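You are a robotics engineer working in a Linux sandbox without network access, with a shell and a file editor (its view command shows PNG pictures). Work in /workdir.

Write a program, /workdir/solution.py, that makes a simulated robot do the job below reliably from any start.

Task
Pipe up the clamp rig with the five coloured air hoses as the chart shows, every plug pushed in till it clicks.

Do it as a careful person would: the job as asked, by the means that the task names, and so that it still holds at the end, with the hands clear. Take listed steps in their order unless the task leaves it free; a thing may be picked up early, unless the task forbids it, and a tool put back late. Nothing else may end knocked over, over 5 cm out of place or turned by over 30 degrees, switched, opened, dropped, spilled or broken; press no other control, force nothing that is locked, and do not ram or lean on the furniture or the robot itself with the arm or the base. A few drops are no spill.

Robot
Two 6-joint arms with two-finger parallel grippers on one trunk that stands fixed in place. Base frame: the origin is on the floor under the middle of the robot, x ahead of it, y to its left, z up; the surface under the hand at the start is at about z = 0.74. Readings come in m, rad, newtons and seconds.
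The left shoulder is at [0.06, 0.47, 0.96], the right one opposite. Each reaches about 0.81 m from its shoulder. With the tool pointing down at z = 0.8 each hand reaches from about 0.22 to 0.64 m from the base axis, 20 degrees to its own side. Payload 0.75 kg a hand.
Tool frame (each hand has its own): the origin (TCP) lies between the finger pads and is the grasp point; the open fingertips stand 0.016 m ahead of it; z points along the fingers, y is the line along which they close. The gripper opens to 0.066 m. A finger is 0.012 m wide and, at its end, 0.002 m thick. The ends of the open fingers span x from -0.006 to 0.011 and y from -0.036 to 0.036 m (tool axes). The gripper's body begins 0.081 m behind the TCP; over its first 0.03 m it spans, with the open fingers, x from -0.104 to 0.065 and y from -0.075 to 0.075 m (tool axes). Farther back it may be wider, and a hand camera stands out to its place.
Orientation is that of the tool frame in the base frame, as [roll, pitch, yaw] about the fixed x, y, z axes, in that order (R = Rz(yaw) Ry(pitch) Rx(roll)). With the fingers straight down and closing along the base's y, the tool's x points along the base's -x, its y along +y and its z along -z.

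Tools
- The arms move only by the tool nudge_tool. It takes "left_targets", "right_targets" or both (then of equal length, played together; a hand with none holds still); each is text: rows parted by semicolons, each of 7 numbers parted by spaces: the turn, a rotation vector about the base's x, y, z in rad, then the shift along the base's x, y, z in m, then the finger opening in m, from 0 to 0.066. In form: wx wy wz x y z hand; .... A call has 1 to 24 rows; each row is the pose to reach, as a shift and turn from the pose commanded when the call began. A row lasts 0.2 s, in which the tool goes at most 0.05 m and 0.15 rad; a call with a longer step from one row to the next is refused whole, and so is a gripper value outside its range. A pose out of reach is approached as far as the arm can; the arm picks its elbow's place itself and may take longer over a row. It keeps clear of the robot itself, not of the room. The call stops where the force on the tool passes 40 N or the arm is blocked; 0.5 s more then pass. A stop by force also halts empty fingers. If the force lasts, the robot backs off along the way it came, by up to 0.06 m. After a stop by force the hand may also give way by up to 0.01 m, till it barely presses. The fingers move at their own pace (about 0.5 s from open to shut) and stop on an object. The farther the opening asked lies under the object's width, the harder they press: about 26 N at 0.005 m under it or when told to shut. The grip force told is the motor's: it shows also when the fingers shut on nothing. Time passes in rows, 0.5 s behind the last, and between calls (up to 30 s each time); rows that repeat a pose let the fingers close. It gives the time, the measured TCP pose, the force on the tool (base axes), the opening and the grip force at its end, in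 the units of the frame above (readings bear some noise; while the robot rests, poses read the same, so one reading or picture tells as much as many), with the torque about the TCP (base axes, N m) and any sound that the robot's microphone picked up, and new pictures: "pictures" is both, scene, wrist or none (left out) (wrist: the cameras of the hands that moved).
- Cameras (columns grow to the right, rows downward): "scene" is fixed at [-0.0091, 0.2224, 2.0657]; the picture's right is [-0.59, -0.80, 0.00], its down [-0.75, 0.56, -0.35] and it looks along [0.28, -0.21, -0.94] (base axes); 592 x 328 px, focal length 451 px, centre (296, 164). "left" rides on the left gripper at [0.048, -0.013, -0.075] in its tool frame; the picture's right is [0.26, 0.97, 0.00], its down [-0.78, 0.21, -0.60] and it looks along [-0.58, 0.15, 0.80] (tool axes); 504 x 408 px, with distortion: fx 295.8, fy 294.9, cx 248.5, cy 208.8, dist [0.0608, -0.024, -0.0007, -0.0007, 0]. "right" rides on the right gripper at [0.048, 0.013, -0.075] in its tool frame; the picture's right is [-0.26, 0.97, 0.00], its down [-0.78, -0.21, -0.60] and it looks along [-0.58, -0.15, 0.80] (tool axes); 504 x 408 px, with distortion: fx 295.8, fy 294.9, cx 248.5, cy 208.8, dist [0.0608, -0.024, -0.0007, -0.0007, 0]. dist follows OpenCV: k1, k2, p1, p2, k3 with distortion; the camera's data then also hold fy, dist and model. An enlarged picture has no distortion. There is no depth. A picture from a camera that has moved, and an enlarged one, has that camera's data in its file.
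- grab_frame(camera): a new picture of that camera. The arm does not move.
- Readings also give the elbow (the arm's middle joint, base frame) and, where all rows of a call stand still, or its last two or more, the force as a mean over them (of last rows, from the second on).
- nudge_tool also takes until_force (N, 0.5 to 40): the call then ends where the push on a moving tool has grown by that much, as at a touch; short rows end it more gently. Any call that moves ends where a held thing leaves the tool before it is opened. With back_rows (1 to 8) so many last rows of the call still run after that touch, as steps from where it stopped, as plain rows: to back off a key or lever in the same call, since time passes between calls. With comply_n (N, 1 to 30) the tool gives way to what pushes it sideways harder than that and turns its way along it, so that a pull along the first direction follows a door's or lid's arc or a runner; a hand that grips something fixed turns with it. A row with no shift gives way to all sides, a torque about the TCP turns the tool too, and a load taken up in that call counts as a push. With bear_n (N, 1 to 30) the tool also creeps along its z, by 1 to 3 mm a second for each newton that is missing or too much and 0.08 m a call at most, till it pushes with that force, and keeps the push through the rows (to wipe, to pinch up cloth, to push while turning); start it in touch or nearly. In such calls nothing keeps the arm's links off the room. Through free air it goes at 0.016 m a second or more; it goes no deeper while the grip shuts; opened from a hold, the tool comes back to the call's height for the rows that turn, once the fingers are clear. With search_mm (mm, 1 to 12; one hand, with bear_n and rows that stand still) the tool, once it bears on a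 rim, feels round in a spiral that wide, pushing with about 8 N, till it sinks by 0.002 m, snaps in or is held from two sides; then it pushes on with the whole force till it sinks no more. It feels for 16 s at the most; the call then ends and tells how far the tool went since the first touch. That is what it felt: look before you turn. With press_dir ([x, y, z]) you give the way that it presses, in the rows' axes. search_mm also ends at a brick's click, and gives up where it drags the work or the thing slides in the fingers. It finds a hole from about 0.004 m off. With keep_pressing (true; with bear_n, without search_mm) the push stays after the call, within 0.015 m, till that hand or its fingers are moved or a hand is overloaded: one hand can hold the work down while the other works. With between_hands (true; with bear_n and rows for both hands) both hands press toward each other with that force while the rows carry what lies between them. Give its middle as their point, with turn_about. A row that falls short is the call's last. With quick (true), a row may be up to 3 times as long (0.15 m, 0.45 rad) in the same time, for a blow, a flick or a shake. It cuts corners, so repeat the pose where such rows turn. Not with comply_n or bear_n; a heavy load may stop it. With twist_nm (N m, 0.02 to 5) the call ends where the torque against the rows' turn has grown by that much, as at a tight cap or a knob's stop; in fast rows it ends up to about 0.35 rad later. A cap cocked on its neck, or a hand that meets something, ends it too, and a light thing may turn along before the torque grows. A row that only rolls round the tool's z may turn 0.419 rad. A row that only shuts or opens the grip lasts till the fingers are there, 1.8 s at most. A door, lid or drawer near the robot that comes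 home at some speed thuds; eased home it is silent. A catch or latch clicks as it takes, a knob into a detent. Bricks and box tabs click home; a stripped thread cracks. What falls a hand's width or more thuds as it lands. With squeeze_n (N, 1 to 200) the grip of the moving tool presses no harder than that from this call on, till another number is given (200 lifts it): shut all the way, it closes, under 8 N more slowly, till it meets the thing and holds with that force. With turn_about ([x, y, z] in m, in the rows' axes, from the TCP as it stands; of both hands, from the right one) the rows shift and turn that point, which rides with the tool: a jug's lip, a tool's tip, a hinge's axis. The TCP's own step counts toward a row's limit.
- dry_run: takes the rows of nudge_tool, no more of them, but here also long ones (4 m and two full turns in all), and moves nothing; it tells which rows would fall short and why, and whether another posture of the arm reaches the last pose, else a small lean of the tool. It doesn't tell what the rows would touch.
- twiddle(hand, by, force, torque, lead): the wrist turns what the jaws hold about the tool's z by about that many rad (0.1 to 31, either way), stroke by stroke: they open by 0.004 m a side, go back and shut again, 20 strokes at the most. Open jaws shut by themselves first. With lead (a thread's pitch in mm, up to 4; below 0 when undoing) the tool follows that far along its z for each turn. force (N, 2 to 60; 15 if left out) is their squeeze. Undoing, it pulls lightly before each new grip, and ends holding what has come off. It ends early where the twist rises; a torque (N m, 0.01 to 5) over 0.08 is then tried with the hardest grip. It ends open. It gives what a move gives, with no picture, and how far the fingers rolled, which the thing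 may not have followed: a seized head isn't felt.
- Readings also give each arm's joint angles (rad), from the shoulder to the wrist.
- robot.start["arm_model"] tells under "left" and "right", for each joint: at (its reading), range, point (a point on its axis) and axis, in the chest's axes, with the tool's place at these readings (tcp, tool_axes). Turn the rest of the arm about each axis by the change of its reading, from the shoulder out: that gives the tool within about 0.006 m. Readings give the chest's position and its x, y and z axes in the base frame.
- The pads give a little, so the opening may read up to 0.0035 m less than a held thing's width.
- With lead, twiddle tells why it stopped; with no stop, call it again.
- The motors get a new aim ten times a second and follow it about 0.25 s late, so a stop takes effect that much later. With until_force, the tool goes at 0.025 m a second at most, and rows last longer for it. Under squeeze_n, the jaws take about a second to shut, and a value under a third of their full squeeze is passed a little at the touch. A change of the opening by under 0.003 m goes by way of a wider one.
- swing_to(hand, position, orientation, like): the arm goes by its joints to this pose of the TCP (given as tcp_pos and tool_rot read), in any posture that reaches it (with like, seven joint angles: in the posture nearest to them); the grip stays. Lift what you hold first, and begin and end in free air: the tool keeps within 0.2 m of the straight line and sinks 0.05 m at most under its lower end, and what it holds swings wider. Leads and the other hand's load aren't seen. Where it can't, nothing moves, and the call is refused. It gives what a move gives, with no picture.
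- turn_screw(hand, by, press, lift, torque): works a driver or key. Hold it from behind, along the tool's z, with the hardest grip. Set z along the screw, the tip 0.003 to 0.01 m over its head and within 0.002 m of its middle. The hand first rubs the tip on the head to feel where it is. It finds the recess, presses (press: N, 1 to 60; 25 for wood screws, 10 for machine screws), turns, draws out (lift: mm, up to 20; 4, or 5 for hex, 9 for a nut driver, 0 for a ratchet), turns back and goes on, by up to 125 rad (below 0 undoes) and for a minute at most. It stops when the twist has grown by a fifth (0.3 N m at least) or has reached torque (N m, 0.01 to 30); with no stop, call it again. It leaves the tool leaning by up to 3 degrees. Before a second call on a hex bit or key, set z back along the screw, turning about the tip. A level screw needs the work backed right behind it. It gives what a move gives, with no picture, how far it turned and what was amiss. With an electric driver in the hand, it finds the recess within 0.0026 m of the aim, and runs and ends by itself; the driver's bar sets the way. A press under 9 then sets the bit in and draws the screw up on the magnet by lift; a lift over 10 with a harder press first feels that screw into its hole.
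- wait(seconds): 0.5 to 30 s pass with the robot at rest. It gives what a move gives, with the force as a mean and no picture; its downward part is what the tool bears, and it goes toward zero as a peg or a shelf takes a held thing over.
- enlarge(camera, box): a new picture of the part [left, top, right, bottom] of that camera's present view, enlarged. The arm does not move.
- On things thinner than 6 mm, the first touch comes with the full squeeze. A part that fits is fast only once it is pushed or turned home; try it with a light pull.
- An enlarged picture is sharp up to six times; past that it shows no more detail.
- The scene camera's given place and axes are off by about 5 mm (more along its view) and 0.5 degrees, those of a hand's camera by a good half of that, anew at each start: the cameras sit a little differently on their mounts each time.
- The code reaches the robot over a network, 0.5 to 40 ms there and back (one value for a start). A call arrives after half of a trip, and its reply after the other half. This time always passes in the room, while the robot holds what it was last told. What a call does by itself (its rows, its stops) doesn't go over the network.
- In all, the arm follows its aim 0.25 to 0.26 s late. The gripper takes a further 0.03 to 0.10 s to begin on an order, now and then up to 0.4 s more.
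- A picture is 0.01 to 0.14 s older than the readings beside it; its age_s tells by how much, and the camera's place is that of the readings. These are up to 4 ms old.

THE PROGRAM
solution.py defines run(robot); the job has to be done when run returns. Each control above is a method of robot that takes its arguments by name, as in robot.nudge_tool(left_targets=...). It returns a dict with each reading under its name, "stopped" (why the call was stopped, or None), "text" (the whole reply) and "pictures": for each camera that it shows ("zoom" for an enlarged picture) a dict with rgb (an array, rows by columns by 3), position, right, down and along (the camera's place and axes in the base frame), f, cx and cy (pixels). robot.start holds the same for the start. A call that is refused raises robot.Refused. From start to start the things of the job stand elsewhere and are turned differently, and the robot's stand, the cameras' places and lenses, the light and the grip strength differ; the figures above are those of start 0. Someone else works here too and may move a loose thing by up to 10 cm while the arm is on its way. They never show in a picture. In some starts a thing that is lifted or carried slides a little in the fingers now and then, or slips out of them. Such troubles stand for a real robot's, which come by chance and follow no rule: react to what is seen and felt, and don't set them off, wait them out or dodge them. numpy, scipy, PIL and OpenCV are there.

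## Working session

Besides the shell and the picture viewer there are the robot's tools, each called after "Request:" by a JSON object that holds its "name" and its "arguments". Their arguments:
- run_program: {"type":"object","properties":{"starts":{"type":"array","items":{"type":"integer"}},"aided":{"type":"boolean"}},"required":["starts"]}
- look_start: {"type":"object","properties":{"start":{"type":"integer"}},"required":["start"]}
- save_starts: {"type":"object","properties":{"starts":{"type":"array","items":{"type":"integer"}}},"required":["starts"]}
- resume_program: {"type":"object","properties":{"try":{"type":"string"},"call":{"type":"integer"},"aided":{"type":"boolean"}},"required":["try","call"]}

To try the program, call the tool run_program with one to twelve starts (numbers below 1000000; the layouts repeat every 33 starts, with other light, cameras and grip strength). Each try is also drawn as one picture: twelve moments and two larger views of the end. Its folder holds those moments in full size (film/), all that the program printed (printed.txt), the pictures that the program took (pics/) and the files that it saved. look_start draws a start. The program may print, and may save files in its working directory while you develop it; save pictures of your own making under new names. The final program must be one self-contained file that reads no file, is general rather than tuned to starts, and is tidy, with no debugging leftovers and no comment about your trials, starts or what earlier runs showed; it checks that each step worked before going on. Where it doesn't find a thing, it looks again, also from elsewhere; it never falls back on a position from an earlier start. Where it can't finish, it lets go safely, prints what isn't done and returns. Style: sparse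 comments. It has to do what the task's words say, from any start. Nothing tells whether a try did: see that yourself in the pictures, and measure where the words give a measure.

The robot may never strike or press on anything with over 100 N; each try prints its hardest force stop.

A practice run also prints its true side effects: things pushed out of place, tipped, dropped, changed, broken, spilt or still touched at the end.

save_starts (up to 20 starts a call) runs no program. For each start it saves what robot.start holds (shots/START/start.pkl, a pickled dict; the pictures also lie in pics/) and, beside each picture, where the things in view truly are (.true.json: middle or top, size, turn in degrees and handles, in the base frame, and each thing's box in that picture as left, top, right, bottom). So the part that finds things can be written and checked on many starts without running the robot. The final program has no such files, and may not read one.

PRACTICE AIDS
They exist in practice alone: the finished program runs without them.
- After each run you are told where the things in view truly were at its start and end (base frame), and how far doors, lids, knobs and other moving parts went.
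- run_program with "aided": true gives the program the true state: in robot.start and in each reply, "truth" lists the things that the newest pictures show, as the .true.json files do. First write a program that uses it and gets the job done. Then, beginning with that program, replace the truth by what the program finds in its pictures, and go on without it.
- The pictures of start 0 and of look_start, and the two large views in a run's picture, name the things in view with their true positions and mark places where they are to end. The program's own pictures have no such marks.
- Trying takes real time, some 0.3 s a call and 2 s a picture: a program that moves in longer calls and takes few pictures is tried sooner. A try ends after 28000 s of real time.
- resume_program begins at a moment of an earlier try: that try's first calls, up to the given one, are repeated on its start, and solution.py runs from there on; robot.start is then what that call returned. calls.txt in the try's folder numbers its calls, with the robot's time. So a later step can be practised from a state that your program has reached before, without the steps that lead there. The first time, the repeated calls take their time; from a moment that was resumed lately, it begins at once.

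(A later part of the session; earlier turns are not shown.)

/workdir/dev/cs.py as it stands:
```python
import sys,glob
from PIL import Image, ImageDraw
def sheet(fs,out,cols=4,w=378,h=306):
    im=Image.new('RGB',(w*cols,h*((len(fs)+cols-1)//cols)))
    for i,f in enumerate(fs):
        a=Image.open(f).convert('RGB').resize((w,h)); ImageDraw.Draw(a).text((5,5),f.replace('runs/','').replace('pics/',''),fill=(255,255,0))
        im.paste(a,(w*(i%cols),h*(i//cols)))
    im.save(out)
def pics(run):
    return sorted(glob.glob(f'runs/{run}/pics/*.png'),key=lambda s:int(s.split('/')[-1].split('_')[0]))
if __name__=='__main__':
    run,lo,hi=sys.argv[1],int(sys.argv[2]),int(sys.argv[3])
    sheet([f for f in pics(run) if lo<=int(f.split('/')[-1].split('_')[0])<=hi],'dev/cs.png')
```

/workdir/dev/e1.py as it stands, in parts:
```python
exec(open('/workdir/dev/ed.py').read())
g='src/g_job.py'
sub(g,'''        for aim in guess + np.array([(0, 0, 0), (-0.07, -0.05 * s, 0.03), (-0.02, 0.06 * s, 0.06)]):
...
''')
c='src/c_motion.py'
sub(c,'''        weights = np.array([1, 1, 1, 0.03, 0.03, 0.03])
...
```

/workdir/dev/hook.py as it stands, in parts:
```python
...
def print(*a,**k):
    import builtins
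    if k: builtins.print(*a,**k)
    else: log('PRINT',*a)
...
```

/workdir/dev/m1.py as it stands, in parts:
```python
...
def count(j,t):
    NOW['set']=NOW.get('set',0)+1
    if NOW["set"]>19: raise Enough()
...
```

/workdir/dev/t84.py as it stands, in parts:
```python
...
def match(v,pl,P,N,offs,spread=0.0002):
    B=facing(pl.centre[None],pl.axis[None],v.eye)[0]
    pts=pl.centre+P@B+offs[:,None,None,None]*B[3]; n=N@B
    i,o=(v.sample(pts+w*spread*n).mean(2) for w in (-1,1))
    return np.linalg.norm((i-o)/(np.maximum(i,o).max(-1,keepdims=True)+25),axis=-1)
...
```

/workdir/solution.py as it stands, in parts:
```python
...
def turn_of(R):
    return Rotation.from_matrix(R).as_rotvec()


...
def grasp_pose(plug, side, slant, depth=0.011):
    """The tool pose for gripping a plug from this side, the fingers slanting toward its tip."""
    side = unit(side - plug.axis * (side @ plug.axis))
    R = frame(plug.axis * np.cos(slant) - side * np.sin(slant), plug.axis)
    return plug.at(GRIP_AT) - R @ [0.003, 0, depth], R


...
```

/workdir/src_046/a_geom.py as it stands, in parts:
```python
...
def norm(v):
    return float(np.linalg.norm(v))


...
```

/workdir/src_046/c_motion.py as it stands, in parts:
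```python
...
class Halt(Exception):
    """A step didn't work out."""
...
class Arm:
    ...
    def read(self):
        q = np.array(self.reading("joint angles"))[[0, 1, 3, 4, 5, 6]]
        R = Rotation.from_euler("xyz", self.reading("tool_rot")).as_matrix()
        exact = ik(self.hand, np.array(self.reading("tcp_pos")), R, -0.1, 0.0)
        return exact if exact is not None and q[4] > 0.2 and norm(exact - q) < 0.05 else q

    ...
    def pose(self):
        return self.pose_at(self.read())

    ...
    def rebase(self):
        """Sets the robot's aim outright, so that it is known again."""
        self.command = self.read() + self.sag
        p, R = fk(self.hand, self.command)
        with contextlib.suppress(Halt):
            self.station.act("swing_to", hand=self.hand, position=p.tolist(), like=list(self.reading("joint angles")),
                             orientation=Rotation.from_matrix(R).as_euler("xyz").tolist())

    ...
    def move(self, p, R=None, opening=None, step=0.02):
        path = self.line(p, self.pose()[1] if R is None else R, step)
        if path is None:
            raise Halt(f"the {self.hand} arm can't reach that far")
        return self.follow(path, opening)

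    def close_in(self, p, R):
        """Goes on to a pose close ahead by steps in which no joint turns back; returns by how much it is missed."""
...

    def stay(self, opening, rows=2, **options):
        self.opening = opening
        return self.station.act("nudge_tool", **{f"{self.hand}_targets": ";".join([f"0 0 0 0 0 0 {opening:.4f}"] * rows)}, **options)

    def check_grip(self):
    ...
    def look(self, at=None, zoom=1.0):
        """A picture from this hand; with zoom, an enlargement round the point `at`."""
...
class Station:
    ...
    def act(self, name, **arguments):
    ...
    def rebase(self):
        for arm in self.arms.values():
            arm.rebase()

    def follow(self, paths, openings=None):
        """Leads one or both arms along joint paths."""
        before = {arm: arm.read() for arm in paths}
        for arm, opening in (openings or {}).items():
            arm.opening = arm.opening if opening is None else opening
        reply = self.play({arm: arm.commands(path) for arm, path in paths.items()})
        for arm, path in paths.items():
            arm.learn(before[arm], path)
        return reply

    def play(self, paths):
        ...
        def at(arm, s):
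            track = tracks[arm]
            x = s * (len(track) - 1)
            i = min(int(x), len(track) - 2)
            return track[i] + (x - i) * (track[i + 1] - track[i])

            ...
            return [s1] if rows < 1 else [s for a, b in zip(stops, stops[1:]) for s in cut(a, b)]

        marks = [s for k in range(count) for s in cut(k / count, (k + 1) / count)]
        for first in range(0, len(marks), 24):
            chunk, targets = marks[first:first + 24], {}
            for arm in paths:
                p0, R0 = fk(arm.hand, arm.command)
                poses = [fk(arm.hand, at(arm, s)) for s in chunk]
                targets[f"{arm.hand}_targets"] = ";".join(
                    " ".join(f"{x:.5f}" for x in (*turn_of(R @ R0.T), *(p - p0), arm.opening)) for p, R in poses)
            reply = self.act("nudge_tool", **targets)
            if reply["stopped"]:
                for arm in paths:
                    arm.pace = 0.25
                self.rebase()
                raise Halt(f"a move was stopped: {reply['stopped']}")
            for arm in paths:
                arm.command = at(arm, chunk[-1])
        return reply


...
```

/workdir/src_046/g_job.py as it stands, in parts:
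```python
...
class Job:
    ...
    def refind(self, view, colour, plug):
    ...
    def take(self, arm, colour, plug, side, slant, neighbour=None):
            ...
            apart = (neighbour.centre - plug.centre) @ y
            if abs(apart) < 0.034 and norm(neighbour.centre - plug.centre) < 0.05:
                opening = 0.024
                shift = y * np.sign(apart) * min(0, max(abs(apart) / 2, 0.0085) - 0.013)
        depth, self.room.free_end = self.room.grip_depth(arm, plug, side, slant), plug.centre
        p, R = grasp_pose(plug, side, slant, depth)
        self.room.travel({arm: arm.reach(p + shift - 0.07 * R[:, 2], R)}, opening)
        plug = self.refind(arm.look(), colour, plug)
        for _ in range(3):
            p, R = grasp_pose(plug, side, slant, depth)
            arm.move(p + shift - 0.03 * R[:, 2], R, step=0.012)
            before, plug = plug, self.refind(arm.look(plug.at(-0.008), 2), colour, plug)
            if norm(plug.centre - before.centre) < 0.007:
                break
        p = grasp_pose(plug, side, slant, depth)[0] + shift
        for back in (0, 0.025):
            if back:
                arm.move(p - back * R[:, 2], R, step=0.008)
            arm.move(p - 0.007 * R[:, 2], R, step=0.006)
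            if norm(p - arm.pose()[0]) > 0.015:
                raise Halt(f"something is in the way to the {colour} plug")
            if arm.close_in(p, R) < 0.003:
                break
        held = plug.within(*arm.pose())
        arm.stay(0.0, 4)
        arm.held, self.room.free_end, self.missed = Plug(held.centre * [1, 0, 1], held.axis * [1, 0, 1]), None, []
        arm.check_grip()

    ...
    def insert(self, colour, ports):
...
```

```bash
cd /workdir && ls runs/051_start460/pics runs/052_start460/pics; python3 - <<'E'
import sys
sys.path.insert(0,'dev')
from cs import pics,sheet
fs=[]
for r in ('052_start460','051_start460'):
    p=pics(r)
    fs+=[f for f in p if f.endswith('right.png')][-1:]+[f for f in p if f.endswith('scene.png')][-1:]
print(fs)
sheet(fs,'dev/cs.png',2,800,600)
E
```

```text
runs/051_start460/pics:
622_right.json
622_right.png

runs/052_start460/pics:
621_right.json
621_right.png
['runs/052_start460/pics/621_right.png', 'runs/051_start460/pics/622_right.png']
```

View /workdir/dev/cs.png

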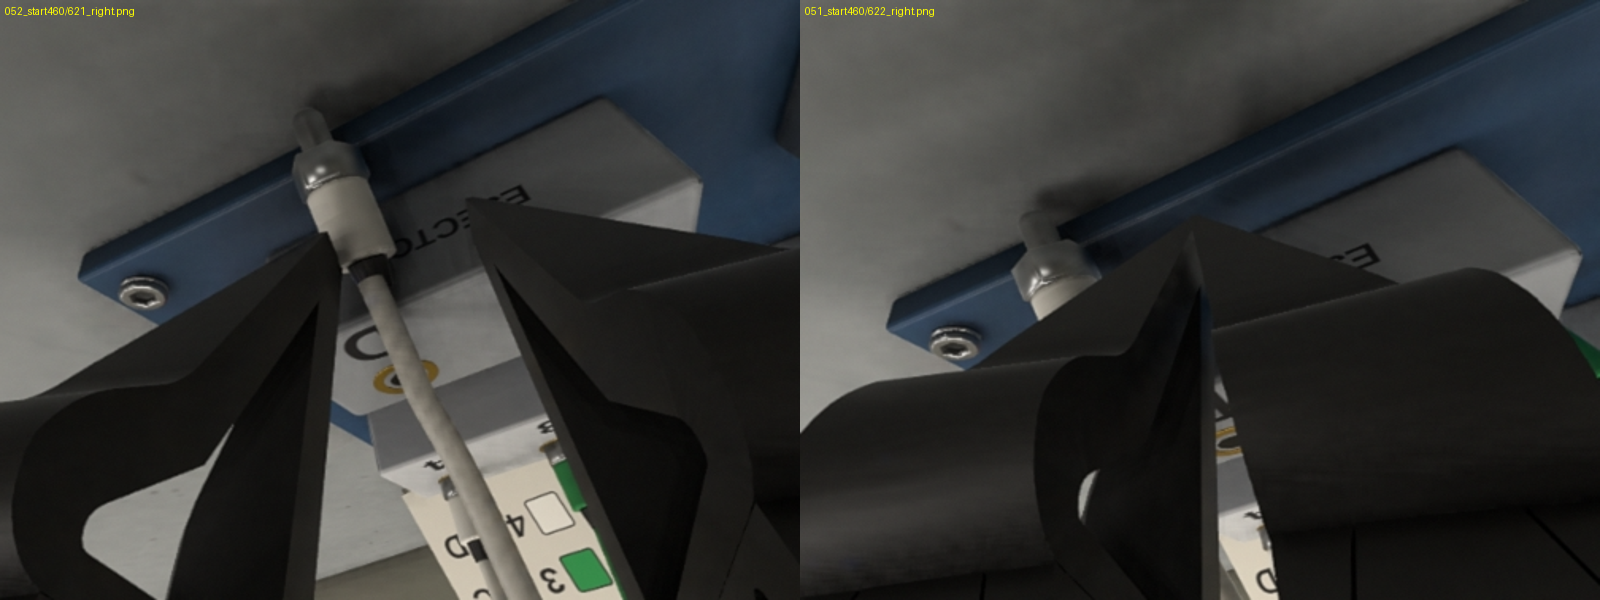

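```bash
cd /workdir && cat dev/mk.sh; cat dev/hook.py | head -120; grep -n "pace" solution.py; grep -h -i "close_in\|closed in\|close in" runs/04[0-5]_*/printed.txt runs/03[0-6]_*/printed.txt | head -5
```

```text
cd /workdir; cat src/*.py dev/hook.py dev/${1:-m1}.py > solution.py; python3 -m py_compile solution.py && python3 -c "import solution" && echo ok


import pickle, time, traceback, functools
np.set_printoptions(precision=4,suppress=True,linewidth=220)
LOG=[]; NOW={}
def log(*a):
    with open('log.txt','a') as f: print(f'[{len(LOG)-1}]',*a,file=f)
class Tap:
    def __init__(s,robot):
        s._r=robot; s.start=robot.start; s.Refused=robot.Refused; s.f=open('log.pkl','wb'); s.keep('start',{},robot.start)
    def keep(s,name,k,r):
        LOG.append(name); pickle.dump((name,k,r),s.f); s.f.flush()
        if r.get('pictures'): NOW['truth']=r.get('truth',[])
        if 't' in r: NOW['t']=r['t']
    def __getattr__(s,name):
        def call(**k):
            try: r=getattr(s._r,name)(**k)
            except s.Refused as e: log('REFUSED',name,e); raise
            s.keep(name,k,r)
            extra=[l for l in r['text'].split('\n') if not l.startswith(('left','right','chest','t:','taken','stops so far','head pan')) and 'f, cx and cy' not in l]
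            if r.get('stopped') or extra: log('   reply',name,r.get('stopped'),str(extra)[:300])
            return r
        return call
def mm(v): return np.round(np.asarray(v)*1e3,1)
def dg(v): return np.round(np.degrees(v),1)
def vs_truth(p,col):
    T=[t for t in NOW.get('truth',[]) if t['name']==col+' hose plug']
    s=f"{mm(p.centre)} tilt {dg(np.arccos(-p.axis[2])):.0f} az {dg(np.arctan2(p.axis[1],p.axis[0])):.0f} s={p.score:.2f}"
    if T:
        t=min(T,key=lambda t:norm(p.centre-t['centre'])); s+=f" err {mm(p.centre-t['centre'])} ttilt {t['tilt']}"
    return s
def wrap(owner,name,after=None,before=None):
    f=owner[name] if isinstance(owner,dict) else getattr(owner,name)
    def g(*a,**k):
        if before: before(*a,**k)
        r=f(*a,**k)
        if after: after(r,*a,**k)
        return r
    if isinstance(owner,dict): owner[name]=g
    else: setattr(owner,name,g)
def snap(job,what):
    c=job.cal; n=len(LOG)-1
    log('==',what,'t',NOW.get('t'),'cpu',round(time.process_time()))
    pickle.dump(dict(rig=c.rig,error=c.error,mount=c.mount,gain=job.station.gain,seated=job.room.seated,chart=getattr(job.room.chart,"__dict__",None),
        arms={h:(a.command,a.sag,a.opening,a.held and (a.held.centre,a.held.axis)) for h,a in job.arms.items()}),open(f'state{n}.pkl','wb'))
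    pickle.dump((c.rig,c.error,c.mount,job.station.gain),open('cal.pkl','wb'))
def restore(job,path):
    S=pickle.load(open(path,'rb')); c=job.cal; c.rig,c.error,c.mount,job.station.gain,job.room.seated=S['rig'],S['error'],S['mount'],S['gain'],S['seated']
    if S.get('chart'): job.room.chart=Chart.__new__(Chart); job.room.chart.__dict__=S['chart']
    for h,a in job.arms.items():
        a.command,a.sag,a.opening,held=S['arms'][h]; a.held=held and Plug(*held); a.lens.mount=c.mount[h]
def held_s(a): return f"tip {mm(a.held.at(TIP))} slant {dg(np.arctan2(a.held.axis[0],a.held.axis[2]))} y {dg(a.held.axis[1])} s={a.held.score:.2f} w={mm(a.width)}"
wrap(globals(),'find_plugs',lambda r,views,col,*a,**k: r and log('  find',col,len(views),*['| '+vs_truth(p,col) for p in r[:3]]))
gauge0=gauge_socket
wrap(globals(),'gauge_socket',lambda r,v,g: log('  socket',None if r is None else mm(r-g)))
wrap(Job,'refind',lambda r,j,v,col,p: log('  refind',vs_truth(r,col),'moved',mm(r.centre-p.centre)))
wrap(Job,'gauge_held',lambda r,j,a,col,*x: log('  held',a.hand,held_s(a),'|',vs_truth(a.held.placed(*a.pose()),col)))
wrap(Job,'take',lambda r,j,a,*x: log('  took',held_s(a),'F',a.reading('finger_force')),lambda j,a,col,p,side,slant,*x: log(' take',a.hand,'side',np.round(side,2),dg(slant)))
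wrap(Job,'share',lambda r,*a: log(' share',[(x.hand,p,dg(l)) for x,p,l in r]))
for n in ('fetch','hand_over','insert','pass_on'): wrap(Job,n,before=functools.partial(lambda n,j,*a: snap(j,(n,[x for x in a if not isinstance(x,Arm)])),n))
def n0(*a): NOW.update(n=len(LOG))
for n in ('enter','push','pull'): wrap(Stroke,n,functools.partial(lambda n,r,s: log(' ',n,'->',r,s.port,mm(s.arm.tip-s.socket),s.arm.reading('force'),len(LOG)-NOW['n']),n),n0)
wrap(Stroke,'step',lambda r,s,d,f: log('     tip',mm(s.arm.tip-s.socket),'F',s.arm.reading('force'),f))
wrap(Stroke,'run_up',lambda r,s,h: log('     tip run',mm(s.arm.tip-s.socket),mm(h),'lag',mm(s.lag).round()))
wrap(Room,'standing_places',lambda r,room,a,t: log('  standing',len(r),r and mm(a.held.placed(*a.pose_at(r[0])).at(TIP))))
wrap(Job,'better_hang',lambda r,j,h,p,ho,po,pl,c: log('  better_hang cost',round(c,2),r and (np.round(r[0],2),mm(r[1]))))
wrap(Job,'find_hanging',lambda r,j,a,col,g: r and (log('  hanging',vs_truth(r[0],col)),pickle.dump((r[0].centre,r[0].axis,r[1]),open(f'hang{len(LOG)-1}.pkl','wb'))))
wrap(Job,'take',before=lambda j,*a: log('  cost',NOW.pop('cost',None)))
wrap(Job,'hanging_grasp',lambda r,*a: NOW.update(cost=round(r[0],2)))
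wrap(Arm,'close_in',lambda r,a,p,R: log('  close_in',mm((a.pose()[0]-p)@R),a.way))
wrap(Job,'put_down',before=lambda j,a: log(' put_down',a.hand,mm(a.width)))
wrap(Job,'recover',before=lambda j,t: snap(j,('recover',str(t))))
def print(*a,**k):
    import builtins
    if k: builtins.print(*a,**k)
    else: log('PRINT',*a)
wrap(Job,'viewpoints',lambda r,j,a,s,l: log('  viewpoints',len(r),mm(r[0]@rot_z(l))))
wrap(Job,'draw_out',lambda r,j,a,*x: log('  drawn',mm(a.width),mm(a.tip)),lambda j,a,col,p,st,side,slant: log(' DRAW',a.hand,'up',mm(norm(p.centre-st.centre)),'side',np.round(side,2),dg(slant)))
wrap(Job,'look_round',lambda r,j: log(' ROUND',len(r),[(t['centre'],t['tilt']) for t in NOW['truth'] if t['name']==j.room.hose+' hose plug']))
def _pd(r,j,a):
    j.station.act('grab_frame',camera=a.hand); j.station.act('grab_frame',camera='scene')
    log(' PUT',a.hand,'tcp',mm(a.pose()[0]),[(t['centre'],t['tilt']) for t in NOW['truth'] if t['name']==j.room.hose+' hose plug'])
wrap(Job,'put_down',_pd)
320:    ways = np.array([heading(a) for a in np.linspace(0, 2 * np.pi, 48, endpoint=False)])
382:        steps = np.linspace(0.05, 0.45, 10)[:, None]
426:        self.pace = 1.0
618:            rows = max(rows, *(np.abs(at(arm, s1) - at(arm, s0)).max() / 0.25 for arm in paths)) / min(arm.pace for arm in paths)
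619:            stops = np.linspace(s0, s1, int(rows) + 2)
633:                    arm.pace = 0.25
722:    k = np.linspace(0, 1, 5)[:, None]
738:    k = np.linspace(0, 1, 5)
743:    t, r = np.linspace(*rims, 7)[1:-1].T
935:    angles = np.linspace(0, 2 * np.pi, 30, endpoint=False)
946:            tries = np.array([(p, unit(f + t * ray), f) for p in points[np.linspace(0, len(points) - 1, 3).astype(int)]
952:        axes = np.tile([unit(flat + t * ray) for t in np.tan(np.linspace(-1.0, 1.0, 9))], (len(points), 1))
1024:    forearm = np.linspace(elbow, wrist, 7)
1074:    s = np.linspace(0, np.pi, 15)[:, None]
1129:                sight = np.linspace(socket, arm.sight(qs[0]).eye, 8)[1:] + 0.008 * UP
1289:            arm.pace = 1.0
1407:        ring = np.array([r * heading(a)[:2] for a in np.linspace(0, 2 * np.pi, 60) for r in (0.0155, 0.018)])
```

```bash
cd /workdir && sed -n 396,498p solution.py; sed -n 1231,1292p solution.py; sed -n 1746,1826p solution.py
```

```text
WIDE = 0.066
EMPTY, HOLD_RANGE = 0.0015, (0.0105, 0.0195)
JOINT_STIFFNESS = np.array([43.0, 230, 227, 10, 37, 10])


class Halt(Exception):
    """A step didn't work out."""


class NoWay(Halt):
    """A move wasn't begun, as no free way was found."""


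class BadGrip(Halt):
    """The plug sits in this arm's fingers in a way that is of no use."""

    def __init__(self, arm, why):
        super().__init__(f"the plug in the {arm.hand} hand {why}")
        self.arm = arm


class Arm:
    """One arm. Its joints stick within a band round their command; the band is learnt and made up for."""

    def __init__(self, station, hand):
        self.station, self.hand = station, hand
        self.band = np.array([0.002, 0.017, 0.010, 0.007, 0.004, 0.007])
        self.sag = np.array([0.0, -0.014, 0.0, 0.0, -0.012, 0.0])
        self.way = np.zeros(6)
        self.pace = 1.0
        self.opening = min(WIDE, self.width)
        self.command = self.read() + self.sag
        self.held = None

    def reading(self, name):
        return self.station.state[f"{self.hand}_{name}"]

    @property
    def width(self):
        return self.reading("width")

    @property
    def error(self):
        return self.station.cal.error[self.hand]

    def read(self):
        q = np.array(self.reading("joint angles"))[[0, 1, 3, 4, 5, 6]]
        R = Rotation.from_euler("xyz", self.reading("tool_rot")).as_matrix()
        exact = ik(self.hand, np.array(self.reading("tcp_pos")), R, -0.1, 0.0)
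        return exact if exact is not None and q[4] > 0.2 and norm(exact - q) < 0.05 else q

    def pose_at(self, q):
        p, R = fk(self.hand, q + self.error[:6])
        return p + R @ self.error[12:], R

    def pose(self):
        return self.pose_at(self.read())

    @property
    def tip(self):
        return self.held.placed(*self.pose()).at(TIP)

    def solve(self, p, R, margin=0.06, slack=0.008):
        """The joint readings at which the fingers truly have this pose."""
        q = ik(self.hand, p - R @ self.error[12:], R, -0.1, slack)
        if q is None:
            return None
        q = q - self.error[:6]
        return q if np.all(q > Q_LOW + margin) and np.all(q < Q_HIGH - margin) else None

    def reach(self, p, R):
        q = self.solve(p, R, 0.02, 0.003)
        if q is None:
            raise NoWay(f"the {self.hand} arm can't reach that far")
        return q

    def line(self, p, R, step=0.02, start=None):
        """Joint waypoints of a straight move; None if part of it is out of reach."""
        p0, R0 = self.pose() if start is None else start
        spin = turn_of(R @ R0.T)
        n = max(1, int(np.ceil(max(norm(p - p0) / step, norm(spin) / (step * 5)))))
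        path = [self.solve(p0 + (p - p0) * k / n, turn(spin * k / n) @ R0, 0.01, 0.002) for k in range(1, n + 1)]
        return None if any(q is None for q in path) else path

    def commands(self, path):
        """Commands that lead the joints along this path in spite of their stickiness, and how each ends up loaded."""
        q = self.read()
        load = np.clip((self.command - q - self.sag) / self.band, -1, 1)
        out = []
        for goal in path:
            load = np.clip(load + (goal - q) / 0.0012, -1, 1) * (np.abs(goal - q) > 1e-6)
            q = goal
            out.append(goal + self.sag + load * self.band)
        return out

    def learn(self, before, path):
        q = self.read()
        lag = self.command - q
        last = path[-1] - (path[-2] if len(path) > 1 else before)
        moved = (np.abs(last) > 0.002) & ((q - before) * last > 0) & (np.abs(q - before) > 0.0015)
        self.way = np.sign(last) * moved
        self.sag = np.where(moved, lag - np.sign(last) * self.band, np.clip(self.sag, lag - self.band, lag + self.band))
    def travel(self, goals, opening=None, floor=0.0):
        """Takes one or both arms to these joint angles by the best of a few ways; `floor` is the least tool height."""
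        arms = self.station.arms.values()
        starts = {arm: arm.read() for arm in arms}
        ends = {**starts, **goals}
        width = {arm: max(arm.opening, opening or 0.015) if arm in goals else None for arm in arms}

        def measure(qs):
            balls = {arm: body(arm, qs[arm], width[arm]) for arm in arms}
            tied = [arm.pose_at(qs[arm]) for arm in arms if arm.held]
            slack = hook = 1.0
            if len(tied) == 2:
                slack = HOSE_LENGTH - 0.04 - norm(tied[0][0] - tied[1][0])
                # A hose that leads up and back from a hand gets caught on the top of its gripper.
                hook = min(0.08 + np.subtract(*ahead(far[0], *near)) for near, far in (tied, tied[::-1]))
            elif tied and self.anchor is not None:
                slack = HOSE_LENGTH - 0.04 - norm(tied[0][0] - self.anchor)
            return (np.array([min(self.gap(balls[arm]) for arm in goals) - 0.015, ball_gap(*balls.values()) - 0.03, slack, hook,
                              min(arm.pose_at(qs[arm])[0][2] for arm in goals) - floor]),
                    sum(self.brush(balls[arm], not tied) for arm in goals))

        def through(stops):
            stops, way = [starts] + [{**starts, **stop} for stop in stops if stop] + [ends], []
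            for a, b in zip(stops, stops[1:]):
                count = int(max(np.abs((b[arm] - a[arm]) * [1.6, 1.6, 1.6, 1, 1, 0.8]).max() for arm in goals) / 0.11) + 1
                way += [{arm: a[arm] + (b[arm] - a[arm]) * (k + 1) / count for arm in arms} for k in range(count)]
            return way

        def detour(arm, share):
            q = starts[arm] + (ends[arm] - starts[arm]) * np.clip(share + rng.normal(0, 0.15), 0, 1)
            p, R = arm.pose_at(q)
            moved = arm.solve(p + rng.normal([0, -0.02 * MIRROR[arm.hand], 0.03], 0.04), R)
            return q if moved is None or moved[4] < 0.2 else moved

        least = np.minimum(np.minimum(measure(starts)[0], measure(ends)[0]) - 0.003, 0)
        rng = np.random.default_rng(0)
        parked = [None] if any(arm.held for arm in goals) else [None, {a: a.solve(*park_pose(a.hand)) for a in goals}]
        ways = [through([up and {a: self.lifted(a, starts[a], up) for a in goals}, middle,
                         down and {a: self.lifted(a, goals[a], down) for a in goals}])
                for up, down, middle in itertools.product((0, 0.08, 0.18), (0, 0.08, 0.18), parked)]
        best, best_cost = None, np.inf
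        for _ in range(6):
            for way in sorted(ways, key=len):
                cost = 0.15 * len(way)
                for qs in way[1::3] + way[2::3] + way[::3]:
                    if cost >= best_cost:
                        break
                    margins, brush = measure(qs)
                    cost += brush if np.all(margins >= least) else np.inf
                if cost < best_cost:
                    best, best_cost = way, cost
            if best:
                break
            ways = [through([{a: detour(a, share) for a in goals} for share in shares]) for shares in [(0.5,), (0.3, 0.7)] * 40]
        else:
            raise NoWay("there is no free way for the arm")
        self.station.follow({arm: [qs[arm] for qs in best] for arm in goals}, {arm: opening for arm in goals})
        for arm in goals:
            arm.pace = 1.0


# ---------------------------------------------------------------- first look round
    def find_hanging(self, arm, colour, guess):
        """The plug that hangs near this point, and its hose; or None."""
        s = -MIRROR[arm.hand]
        low, high = guess - [0.15, 0.15, 0.1], guess + [0.13, 0.13, 0.17]
        below = self.other(arm).pose()[0] - 0.2 * UP
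        for aim, rise in ((guess, 0.06), (below, 0.13), (guess + [-0.02, 0.06 * s, 0.06], 0.06)):
            views = []
            for bearings in ((150, 140, 160), (108, 118, 128)):
                eyes = [aim + np.sqrt(d * d - h * h) * heading(np.radians(b) * s) + h * UP
                        for h in (rise, rise / 2) for d in (0.237, 0.275) for b in bearings]
                views.append(self.look_from(arm, aim, eyes, -UP, 0.12))
            views = [view for view in views if view]
            plugs = [plug for toward in (-UP, None) for plug in find_plugs(views, colour, low, high, toward)]
            rated = [(plug.score + 0.15 * (plug.axis[2] < -0.4), plug) for plug in plugs if plug.centre[2] > low[2]]
            rating, plug = max(rated, key=lambda pair: pair[0], default=(0, None))
            if rating > 0.4:
                plug = polish(views, colour, plug)
                return plug, trace_hose(views, colour, plug)
        return None

    def hanging_grasp(self, taker, plug, hose, ports, holder_q):
        """The best way to grip a hanging plug: (cost, side, slant)."""
        facing = heading(np.radians(-120) * MIRROR[taker.hand])
        options = self.room.grasps(taker, plug, self.room.slants(taker, ports), body(self.other(taker), holder_q), hose)
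        return min(((cost + 0.5 * angle_between(side, facing), side, slant) for cost, side, slant in options),
                   key=lambda option: option[0], default=(np.inf, None, None))

    def better_hang(self, holder, plug, hose, ports, place, cost):
        """Joint angles at which the hose, turned about the vertical, is easier to take over, and where its plug then is; or None."""
        (p, R), best = holder.pose(), None
        for angle, pivot in itertools.product(np.radians(range(-180, 180, 30)), (place, plug.centre)):
            T = rot_z(angle)
            shift = (pivot - T @ plug.centre) * [1, 1, 0]
            q = holder.solve(T @ p + shift, T @ R, 0.2)
            if q is not None and q[4] > 0.2 and self.room.gap(body(holder, q)) > 0.03:
                turned = plug.placed(shift, T)
                total = self.hanging_grasp(self.other(holder), turned, hose @ T.T + shift, ports, q)[0] + 0.7 + 0.3 * abs(angle)
                if total < cost:
                    best, cost = (q, turned.centre), total
        return best

    def dangle(self, holder, colour, ports):
        """Hangs the hose so that the other hand can grip its far plug, and tells how: (plug, side, slant)."""
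        taker, s = self.other(holder), MIRROR[holder.hand]
        place = np.array([0.33, -0.15 * s, 0.905])
        for yaw in np.radians((0, -70, 70)) * s:
            hang = holder.reach(place - 0.085 * heading(yaw) + 0.235 * UP, frame(-UP - 0.15 * heading(yaw), -heading(yaw))), place
            for last in (False, True):
                self.park(taker)
                self.room.travel({holder: hang[0]}, floor=1.06)
                self.station.act("wait", seconds=4)
                self.gauge_held(holder, colour)
                found = self.find_hanging(taker, colour, hang[1])
                if not found:
                    break
                cost, side, slant = self.hanging_grasp(taker, *found, ports, holder.read())
                hang = not last and cost > 2 and self.better_hang(holder, *found, ports, place, cost)
                if not hang:
                    if cost < 3.5 + 0.5 * self.setbacks:
                        return found[0], side, slant
                    break
        raise BadGrip(holder, "hangs its hose so that the far plug can't be gripped")

    def hand_over(self, holder, colour, ports):
        """One hand dangles the hose, and the other grips the plug that hangs from it."""
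        taker = self.other(holder)
        plug, side, slant = self.dangle(holder, colour, ports)
        self.take(taker, colour, plug, side, slant)
        # Drawing back brings the hose in front of the gripper.
        p, R = taker.pose()
        for back in (0.15, 0.11, 0.07):
            path = taker.line(p + back * unit(side * [1, 1, 0]) + 0.07 * UP, R)
            sweep = [body(taker, q) for q in path or []]
            if path and all(min(self.room.gap(balls), ball_gap(balls, body(holder, holder.read()))) > 0.01 for balls in sweep):
                taker.follow(path)
                break
        self.gauge_held(taker, colour)

    # Plugging in

    def share(self, ports):
```

```bash
cd /workdir && python3 - <<'E'
import glob,re,numpy as np
rows=[];n=0
for f in sorted(glob.glob('runs/0[34]*_start*/log.txt')):
    L=open(f).read().split('\n')
    idx=[i for i,l in enumerate(L) if re.match(r'\[\d+\]\s+take ',l)]
    for a,b in zip(idx,idx[1:]+[len(L)]):
        seg=L[a:b]
        ci=[]
        out=None
        for l in seg:
            if 'DRAW' in l: break
            if 'close_in' in l and out is None:
                ci.append(np.array(re.search(r'close_in \[([^\]]*)\]',l).group(1).split(),float))
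            elif ci and out is None and ('  held ' in l or 'PRINT' in l):
                out=l
        if ci: n+=1
        if len(ci)==2: rows.append((np.linalg.norm(ci[1]),f.split('/')[1],ci[0],ci[1],(out or '')[:110]))
print(n,len(rows))
for r in sorted(rows,key=lambda r:-r[0]): print(f'{r[0]:.1f}',*r[1:])
E
```

```text
788 38
10.5 032_start97 [ 2.6 -0.1 -9. ] [  1.6  -0.8 -10.3] [607] PRINT white hose: the plug in the right hand is not held
9.9 035_start4 [ -1.6   4.3 -10.1] [-5.   0.1 -8.5] [748] PRINT white hose: the plug in the right hand is not held
9.1 034_start38 [ 0.4 -5.  -5.7] [ 0.2 -6.8 -6.1] [199] PRINT red hose: the plug in the left hand is not held
8.7 032_start97 [ 3.3 -1.1 -3.3] [-0.6 -2.7 -8.2] [1247]   held right tip [24.4 -0.3 39.5] slant 46.8 y -0.8 s=0.79 w=13.3 | [ 601.3 -199.8  796.7] tilt 28 az -
7.8 031_start60 [ 2.6  3.6 -7.8] [ 4.1  2.6 -6.1] [413]   held right tip [21.2  0.6 36. ] slant 43.9 y 0.7 s=0.76 w=13.2 | [200.1 -51.3 774.2] tilt 84 az 105 s=
7.0 034_start54 [-0.4 -0.6 -3.9] [-1.9  0.5 -6.7] [66]   held right tip [30.1 -0.1 34.6] slant 57.0 y -0.7 s=0.73 w=13.2 | [ 368.3 -254.5  773.7] tilt 89 az -15
6.7 045_start357 [ 2.5  2.6 -5.4] [ 3.2  3.  -5.1] [488]   held right tip [26.6  0.9 30.4] slant 55.6 y 0.8 s=0.72 w=13.1 | [204.4 -51.7 778.8] tilt 88 az 102 s=
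5.8 034_start38 [-0.  -2.9 -2.8] [ 0.2 -4.6 -3.6] [243]   held left tip [27.9 -1.2 32.2] slant 54.3 y -1.3 s=0.76 w=13.3 | [317.3  60.6 774.4] tilt 84 az -128 s
5.0 034_start38 [ 0.5 -1.3 -4.6] [ 1.2 -2.5 -4.2] [157] PRINT red hose: the plug in the left hand is not held
3.3 035_start16 [ 1.1  2.5 -4.5] [ 0.6  1.5 -2.9] [338]   held right tip [28.7  0.5 32. ] slant 52.7 y 0.4 s=0.81 w=13.5 | [ 408.4 -438.4  775.8] tilt 91 az -14
3.3 033_start34 [-0.2  3.6  0.5] [0.5 3.1 0.9] [359]   held left tip [26.2  0.3 30.3] slant 48.9 y 0.9 s=0.69 w=13.3 | [291.  307.5 776.2] tilt 89 az 157 s=0
3.2 045_start388 [ 2.7  0.6 -1.8] [ 2.6  0.7 -1.7] [578]   held right tip [27.4  0.2 25.6] slant 63.0 y 0.1 s=0.80 w=12.9 | [228.7 -23.7 770.5] tilt 87 az 84 s=0
3.2 036_start16 [ 0.7  3.3 -3.9] [ 1.4  2.4 -1.5] [316]   held right tip [28.3  0.4 31.6] slant 53.8 y 0.1 s=0.78 w=13.6 | [ 407.2 -433.4  777.3] tilt 92 az -15
3.1 032_start62 [-2.5 -3.6 -0.4] [-1.2 -2.7 -0.9] [583]   held right tip [25.1  0.2 28.7] slant 43.5 y 0.1 s=0.79 w=13.2 | [257.5 -15.7 965.4] tilt 19 az -179 s
3.1 030_start26 [0.4 3.  0.7] [ 0.1  3.  -0.6] [107]   held right tip [27.8  0.1 24.8] slant 52.8 y 0.2 s=0.76 w=13.2 | [ 286.3 -386.1  796.8] tilt 101 az -1
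3.1 034_start56 [-3.4 -0.2 -0.4] [-1.6  2.6 -0. ] [533]   held left tip [26.9  0.5 27.5] slant 47.4 y 1.4 s=0.68 w=13.1 | [262.   15.5 967.8] tilt 12 az 153 s=0
2.8 031_start41 [-0.5  0.5 -3.4] [ 0.7 -1.2 -2.4] [326]   held left tip [30.6 -0.2 27.4] slant 63.6 y 0.1 s=0.65 w=13.0 | [325.9 146.2 778.6] tilt 86 az 143 s=0
2.7 033_start49 [-3.  -0.9  0.1] [-1.8  1.9  0.8] [104]   held left tip [26.8 -1.1 24.7] slant 49.7 y -1.5 s=0.58 w=14.1 | [265.6  20.8 981.6] tilt 14 az 172 s=
2.7 032_start62 [ 0.6 -2.9 -3.1] [ 1.1 -0.9 -2.3] [151]   held right tip [26.6  0.3 32.6] slant 52.8 y 0.1 s=0.74 w=13.3 | [ 276.9 -221.3  774.6] tilt 89 az 178
2.4 033_start51 [-0.4 -3.1 -0.3] [-1.  -2.2 -0.1] [433]   held right tip [28.  -0.1 26.1] slant 49.4 y -0.5 s=0.73 w=12.9 | [269.    1.3 958.6] tilt 19 az -161 
2.4 031_start43 [-0.4  4.2  0.1] [-0.   2.4 -0.1] [266]   held right tip [25.6  0.7 30.9] slant 49.1 y 0.7 s=0.76 w=13.6 | [ 428.3 -409.9  776.1] tilt 88 az -16
2.3 034_start38 [-1.7  3.2 -0.1] [-1.4  1.8  0.3] [699]   held left tip [24.1 -0.5 28.7] slant 43.0 y -0.2 s=0.77 w=13.2 | [263.7  23.7 980. ] tilt 13 az 170 s=
2.2 045_start339 [-2.8 -1.5  0.5] [-1.2 -1.8  0.5] [83]   held left tip [21.4 -0.3 29.7] slant 37.7 y -0.1 s=0.68 w=13.8 | [264.3  23.6 977.3] tilt 13 az 170 s=0
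2.1 033_start36 [-1.8  2.   2. ] [-2.   0.6 -0.2] [654]   held right tip [33.3 -0.2 18.3] slant 65.6 y -1.2 s=0.70 w=13.4 | [281.6 -18.8 783.2] tilt 49 az -142 
1.9 033_start49 [ 0.7  1.6 -4.1] [ 1.4  0.6 -1.1] [247]   held right tip [24.4  0.2 31.9] slant 48.8 y 0.1 s=0.80 w=13.2 | [ 412.1 -435.4  776.4] tilt 86 az -14
1.9 033_start34 [-3.9  2.4 -0.3] [-1.5 -1.1  0.1] [198]   held right tip [28.   0.2 26.6] slant 49.2 y 0.1 s=0.73 w=13.3 | [260.1 -16.4 984.1] tilt 13 az -166 s
1.5 034_start56 [ 0.6 -2.   2.7] [-1.1  0.9 -0.4] [168]   held left tip [27.2  0.1 27.7] slant 48.1 y 0.7 s=0.59 w=13.2 | [178.3 -46.2 999.9] tilt 23 az 63 s=0.
1.4 031_start43 [0.3 2.9 0.8] [0.2 1.4 0.2] [64]   held right tip [27.9  0.  26.5] slant 56.6 y -0.2 s=0.71 w=13.3 | [ 328.5 -227.   778.1] tilt 86 az -14
1.4 034_start53 [ 0.4 -1.8  2.6] [0.6 0.2 1.2] [146]   held left tip [26.  -0.1 30.3] slant 50.4 y -0.1 s=0.72 w=13.4 | [356.1 417.7 781.2] tilt 83 az 149 s=
1.3 031_start60 [ 0.6  4.  -0.2] [-0.1 -1.1  0.7] [345]   held right tip [26.8  0.4 25.4] slant 49.2 y 0.1 s=0.65 w=13.5 | [242.9  -6.7 974.7] tilt 13 az -164 s
1.1 031_start57 [ 1.2  3.2 -0.3] [ 0.7  0.7 -0.5] [453]   held left tip [32.   0.5 16.5] slant 80.1 y 0.9 s=0.68 w=13.3 | [235.6  87.2 775.4] tilt 88 az 111 s=0
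1.1 033_start35 [-0.6  2.5 -1.9] [-0.9  0.6 -0.2] [322]   held right tip [26.6  0.2 32. ] slant 49.5 y -0.1 s=0.81 w=12.9 | [ 411.8 -409.   780.4] tilt 88 az -1
1.1 031_start39 [-2.1  2.2 -0. ] [-0.8  0.5 -0.5] [168]   held right tip [27.6  0.3 27. ] slant 49.3 y 0.1 s=0.73 w=13.3 | [257.5 -17.6 980.7] tilt 13 az -170 s
1.0 030_start43 [-0.4  2.7  1.3] [ 0.3  1.  -0.1] [63]   held right tip [27.7  0.5 27.3] slant 55.5 y 0.5 s=0.71 w=13.4 | [ 327.  -225.4  774.8] tilt 86 az -149
1.0 032_start90 [-1.1 -2.8  0.5] [-0.7 -0.7 -0.1] [265]   held left tip [26.2 -0.1 27.7] slant 49.9 y 0.2 s=0.61 w=13.5 | [238.9   6.7 969. ] tilt 12 az 163 s=0
1.0 033_start38 [0.9 3.3 0.4] [-0.1  0.9 -0.4] [277]   held right tip [25.8  0.2 30.2] slant 50.1 y -0.3 s=0.82 w=13.2 | [ 432.6 -442.7  775.2] tilt 89 az 17
0.9 033_start50 [-0.1 -2.7  2.1] [-0.8 -0.4  0. ] [83]   held left tip [25.4 -0.6 27.4] slant 46.5 y -0.8 s=0.55 w=13.4 | [264.7  22.5 978. ] tilt 13 az 172 s=0
0.6 032_start70 [-0.   3.1  0.6] [-0.2  0.2 -0.5] [144]   held left tip [26.9 -0.1 32.2] slant 48.6 y 0.3 s=0.77 w=13.3 | [287.2 328.9 778. ] tilt 89 az 149 s=0
```

```bash
cd /workdir && python3 - <<'E'
def sub(path,old,new):
    s=open(path).read(); assert s.count(old)==1,(path,old); open(path,'w').write(s.replace(old,new))
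sub('src/c_motion.py','''    def stay(self, opening, rows=2, **options):
        self.opening = opening
        return self.station.act("nudge_tool", **{f"{self.hand}_targets": ";".join([f"0 0 0 0 0 0 {opening:.4f}"] * rows)}, **options)
''','''    def stay(self, opening, rows=2):
        self.opening = opening
        return self.station.nudge({self: ";".join([f"0 0 0 0 0 0 {opening:.4f}"] * rows)})
''')
sub('src/c_motion.py','''    def follow(self, paths, openings=None):
''','''    def nudge(self, targets):
        reply = self.act("nudge_tool", **{f"{arm.hand}_targets": rows for arm, rows in targets.items()})
        if reply["stopped"]:
            for arm in targets:
                arm.pace = 0.25
            self.rebase()
            raise Halt(f"a move was stopped: {reply['stopped']}")
        return reply

    def follow(self, paths, openings=None):
''')
sub('src/c_motion.py','''                targets[f"{arm.hand}_targets"] = ";".join(
                    " ".join(f"{x:.5f}" for x in (*turn_of(R @ R0.T), *(p - p0), arm.opening)) for p, R in poses)
            reply = self.act("nudge_tool", **targets)
            if reply["stopped"]:
                for arm in paths:
                    arm.pace = 0.25
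                self.rebase()
                raise Halt(f"a move was stopped: {reply['stopped']}")
''','''                targets[arm] = ";".join(
                    " ".join(f"{x:.5f}" for x in (*turn_of(R @ R0.T), *(p - p0), arm.opening)) for p, R in poses)
            reply = self.nudge(targets)
''')
sub('src/g_job.py','''        for _ in range(3):
            p, R = grasp_pose(plug, side, slant, depth)
            arm.move(p + shift - 0.03 * R[:, 2], R, step=0.012)
            before, plug = plug, self.refind(arm.look(plug.at(-0.008), 2), colour, plug)
            if norm(plug.centre - before.centre) < 0.007:
                break
        p = grasp_pose(plug, side, slant, depth)[0] + shift
        for back in (0, 0.025):
            if back:
                arm.move(p - back * R[:, 2], R, step=0.008)
            arm.move(p - 0.007 * R[:, 2], R, step=0.006)
            if norm(p - arm.pose()[0]) > 0.015:
                raise Halt(f"something is in the way to the {colour} plug")
            if arm.close_in(p, R) < 0.003:
                break
''','''        for bound in (0.015, 0.008):
            for _ in range(3):
                p, R = grasp_pose(plug, side, slant, depth)
                arm.move(p + shift - 0.03 * R[:, 2], R, step=0.012)
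                before, plug = plug, self.refind(arm.look(plug.at(-0.008), 2), colour, plug)
                if norm(plug.centre - before.centre) < 0.007:
                    break
            p = grasp_pose(plug, side, slant, depth)[0] + shift
            arm.move(p - 0.007 * R[:, 2], R, step=0.006)
            if norm(p - arm.pose()[0]) > 0.015 or arm.close_in(p, R) > bound:
                raise Halt(f"something is in the way to the {colour} plug")
            if norm(p - arm.pose()[0]) < 0.003:
                break
''')
E
cat src/*.py > solution.py && python3 -c "import solution" && diff dev/solution_046.py solution.py; md5sum solution.py; cp solution.py dev/solution_053.py; cp -r src src_053; python3 -m pyflakes solution.py 2>&1 | head
```

```text
530c530
<     def stay(self, opening, rows=2, **options):
---
>     def stay(self, opening, rows=2):
532c532
<         return self.station.act("nudge_tool", **{f"{self.hand}_targets": ";".join([f"0 0 0 0 0 0 {opening:.4f}"] * rows)}, **options)
---
>         return self.station.nudge({self: ";".join([f"0 0 0 0 0 0 {opening:.4f}"] * rows)})
593a594,602
>     def nudge(self, targets):
>         reply = self.act("nudge_tool", **{f"{arm.hand}_targets": rows for arm, rows in targets.items()})
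>         if reply["stopped"]:
>             for arm in targets:
>                 arm.pace = 0.25
>             self.rebase()
>             raise Halt(f"a move was stopped: {reply['stopped']}")
>         return reply
> 
628c637
<                 targets[f"{arm.hand}_targets"] = ";".join(
---
>                 targets[arm] = ";".join(
630,635c639
<             reply = self.act("nudge_tool", **targets)
<             if reply["stopped"]:
<                 for arm in paths:
<                     arm.pace = 0.25
<                 self.rebase()
<                 raise Halt(f"a move was stopped: {reply['stopped']}")
---
>             reply = self.nudge(targets)
1662,1671c1666,1673
<         for _ in range(3):
<             p, R = grasp_pose(plug, side, slant, depth)
<             arm.move(p + shift - 0.03 * R[:, 2], R, step=0.012)
<             before, plug = plug, self.refind(arm.look(plug.at(-0.008), 2), colour, plug)
<             if norm(plug.centre - before.centre) < 0.007:
<                 break
<         p = grasp_pose(plug, side, slant, depth)[0] + shift
<         for back in (0, 0.025):
<             if back:
<                 arm.move(p - back * R[:, 2], R, step=0.008)
---
>         for bound in (0.015, 0.008):
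>             for _ in range(3):
>                 p, R = grasp_pose(plug, side, slant, depth)
>                 arm.move(p + shift - 0.03 * R[:, 2], R, step=0.012)
>                 before, plug = plug, self.refind(arm.look(plug.at(-0.008), 2), colour, plug)
>                 if norm(plug.centre - before.centre) < 0.007:
>                     break
>             p = grasp_pose(plug, side, slant, depth)[0] + shift
1673c1675
<             if norm(p - arm.pose()[0]) > 0.015:
---
>             if norm(p - arm.pose()[0]) > 0.015 or arm.close_in(p, R) > bound:
1675c1677
<             if arm.close_in(p, R) < 0.003:
---
>             if norm(p - arm.pose()[0]) < 0.003:
53da2fefeab1184d08fcfd8271848f7b  solution.py
python3.13: No module named pyflakes
```

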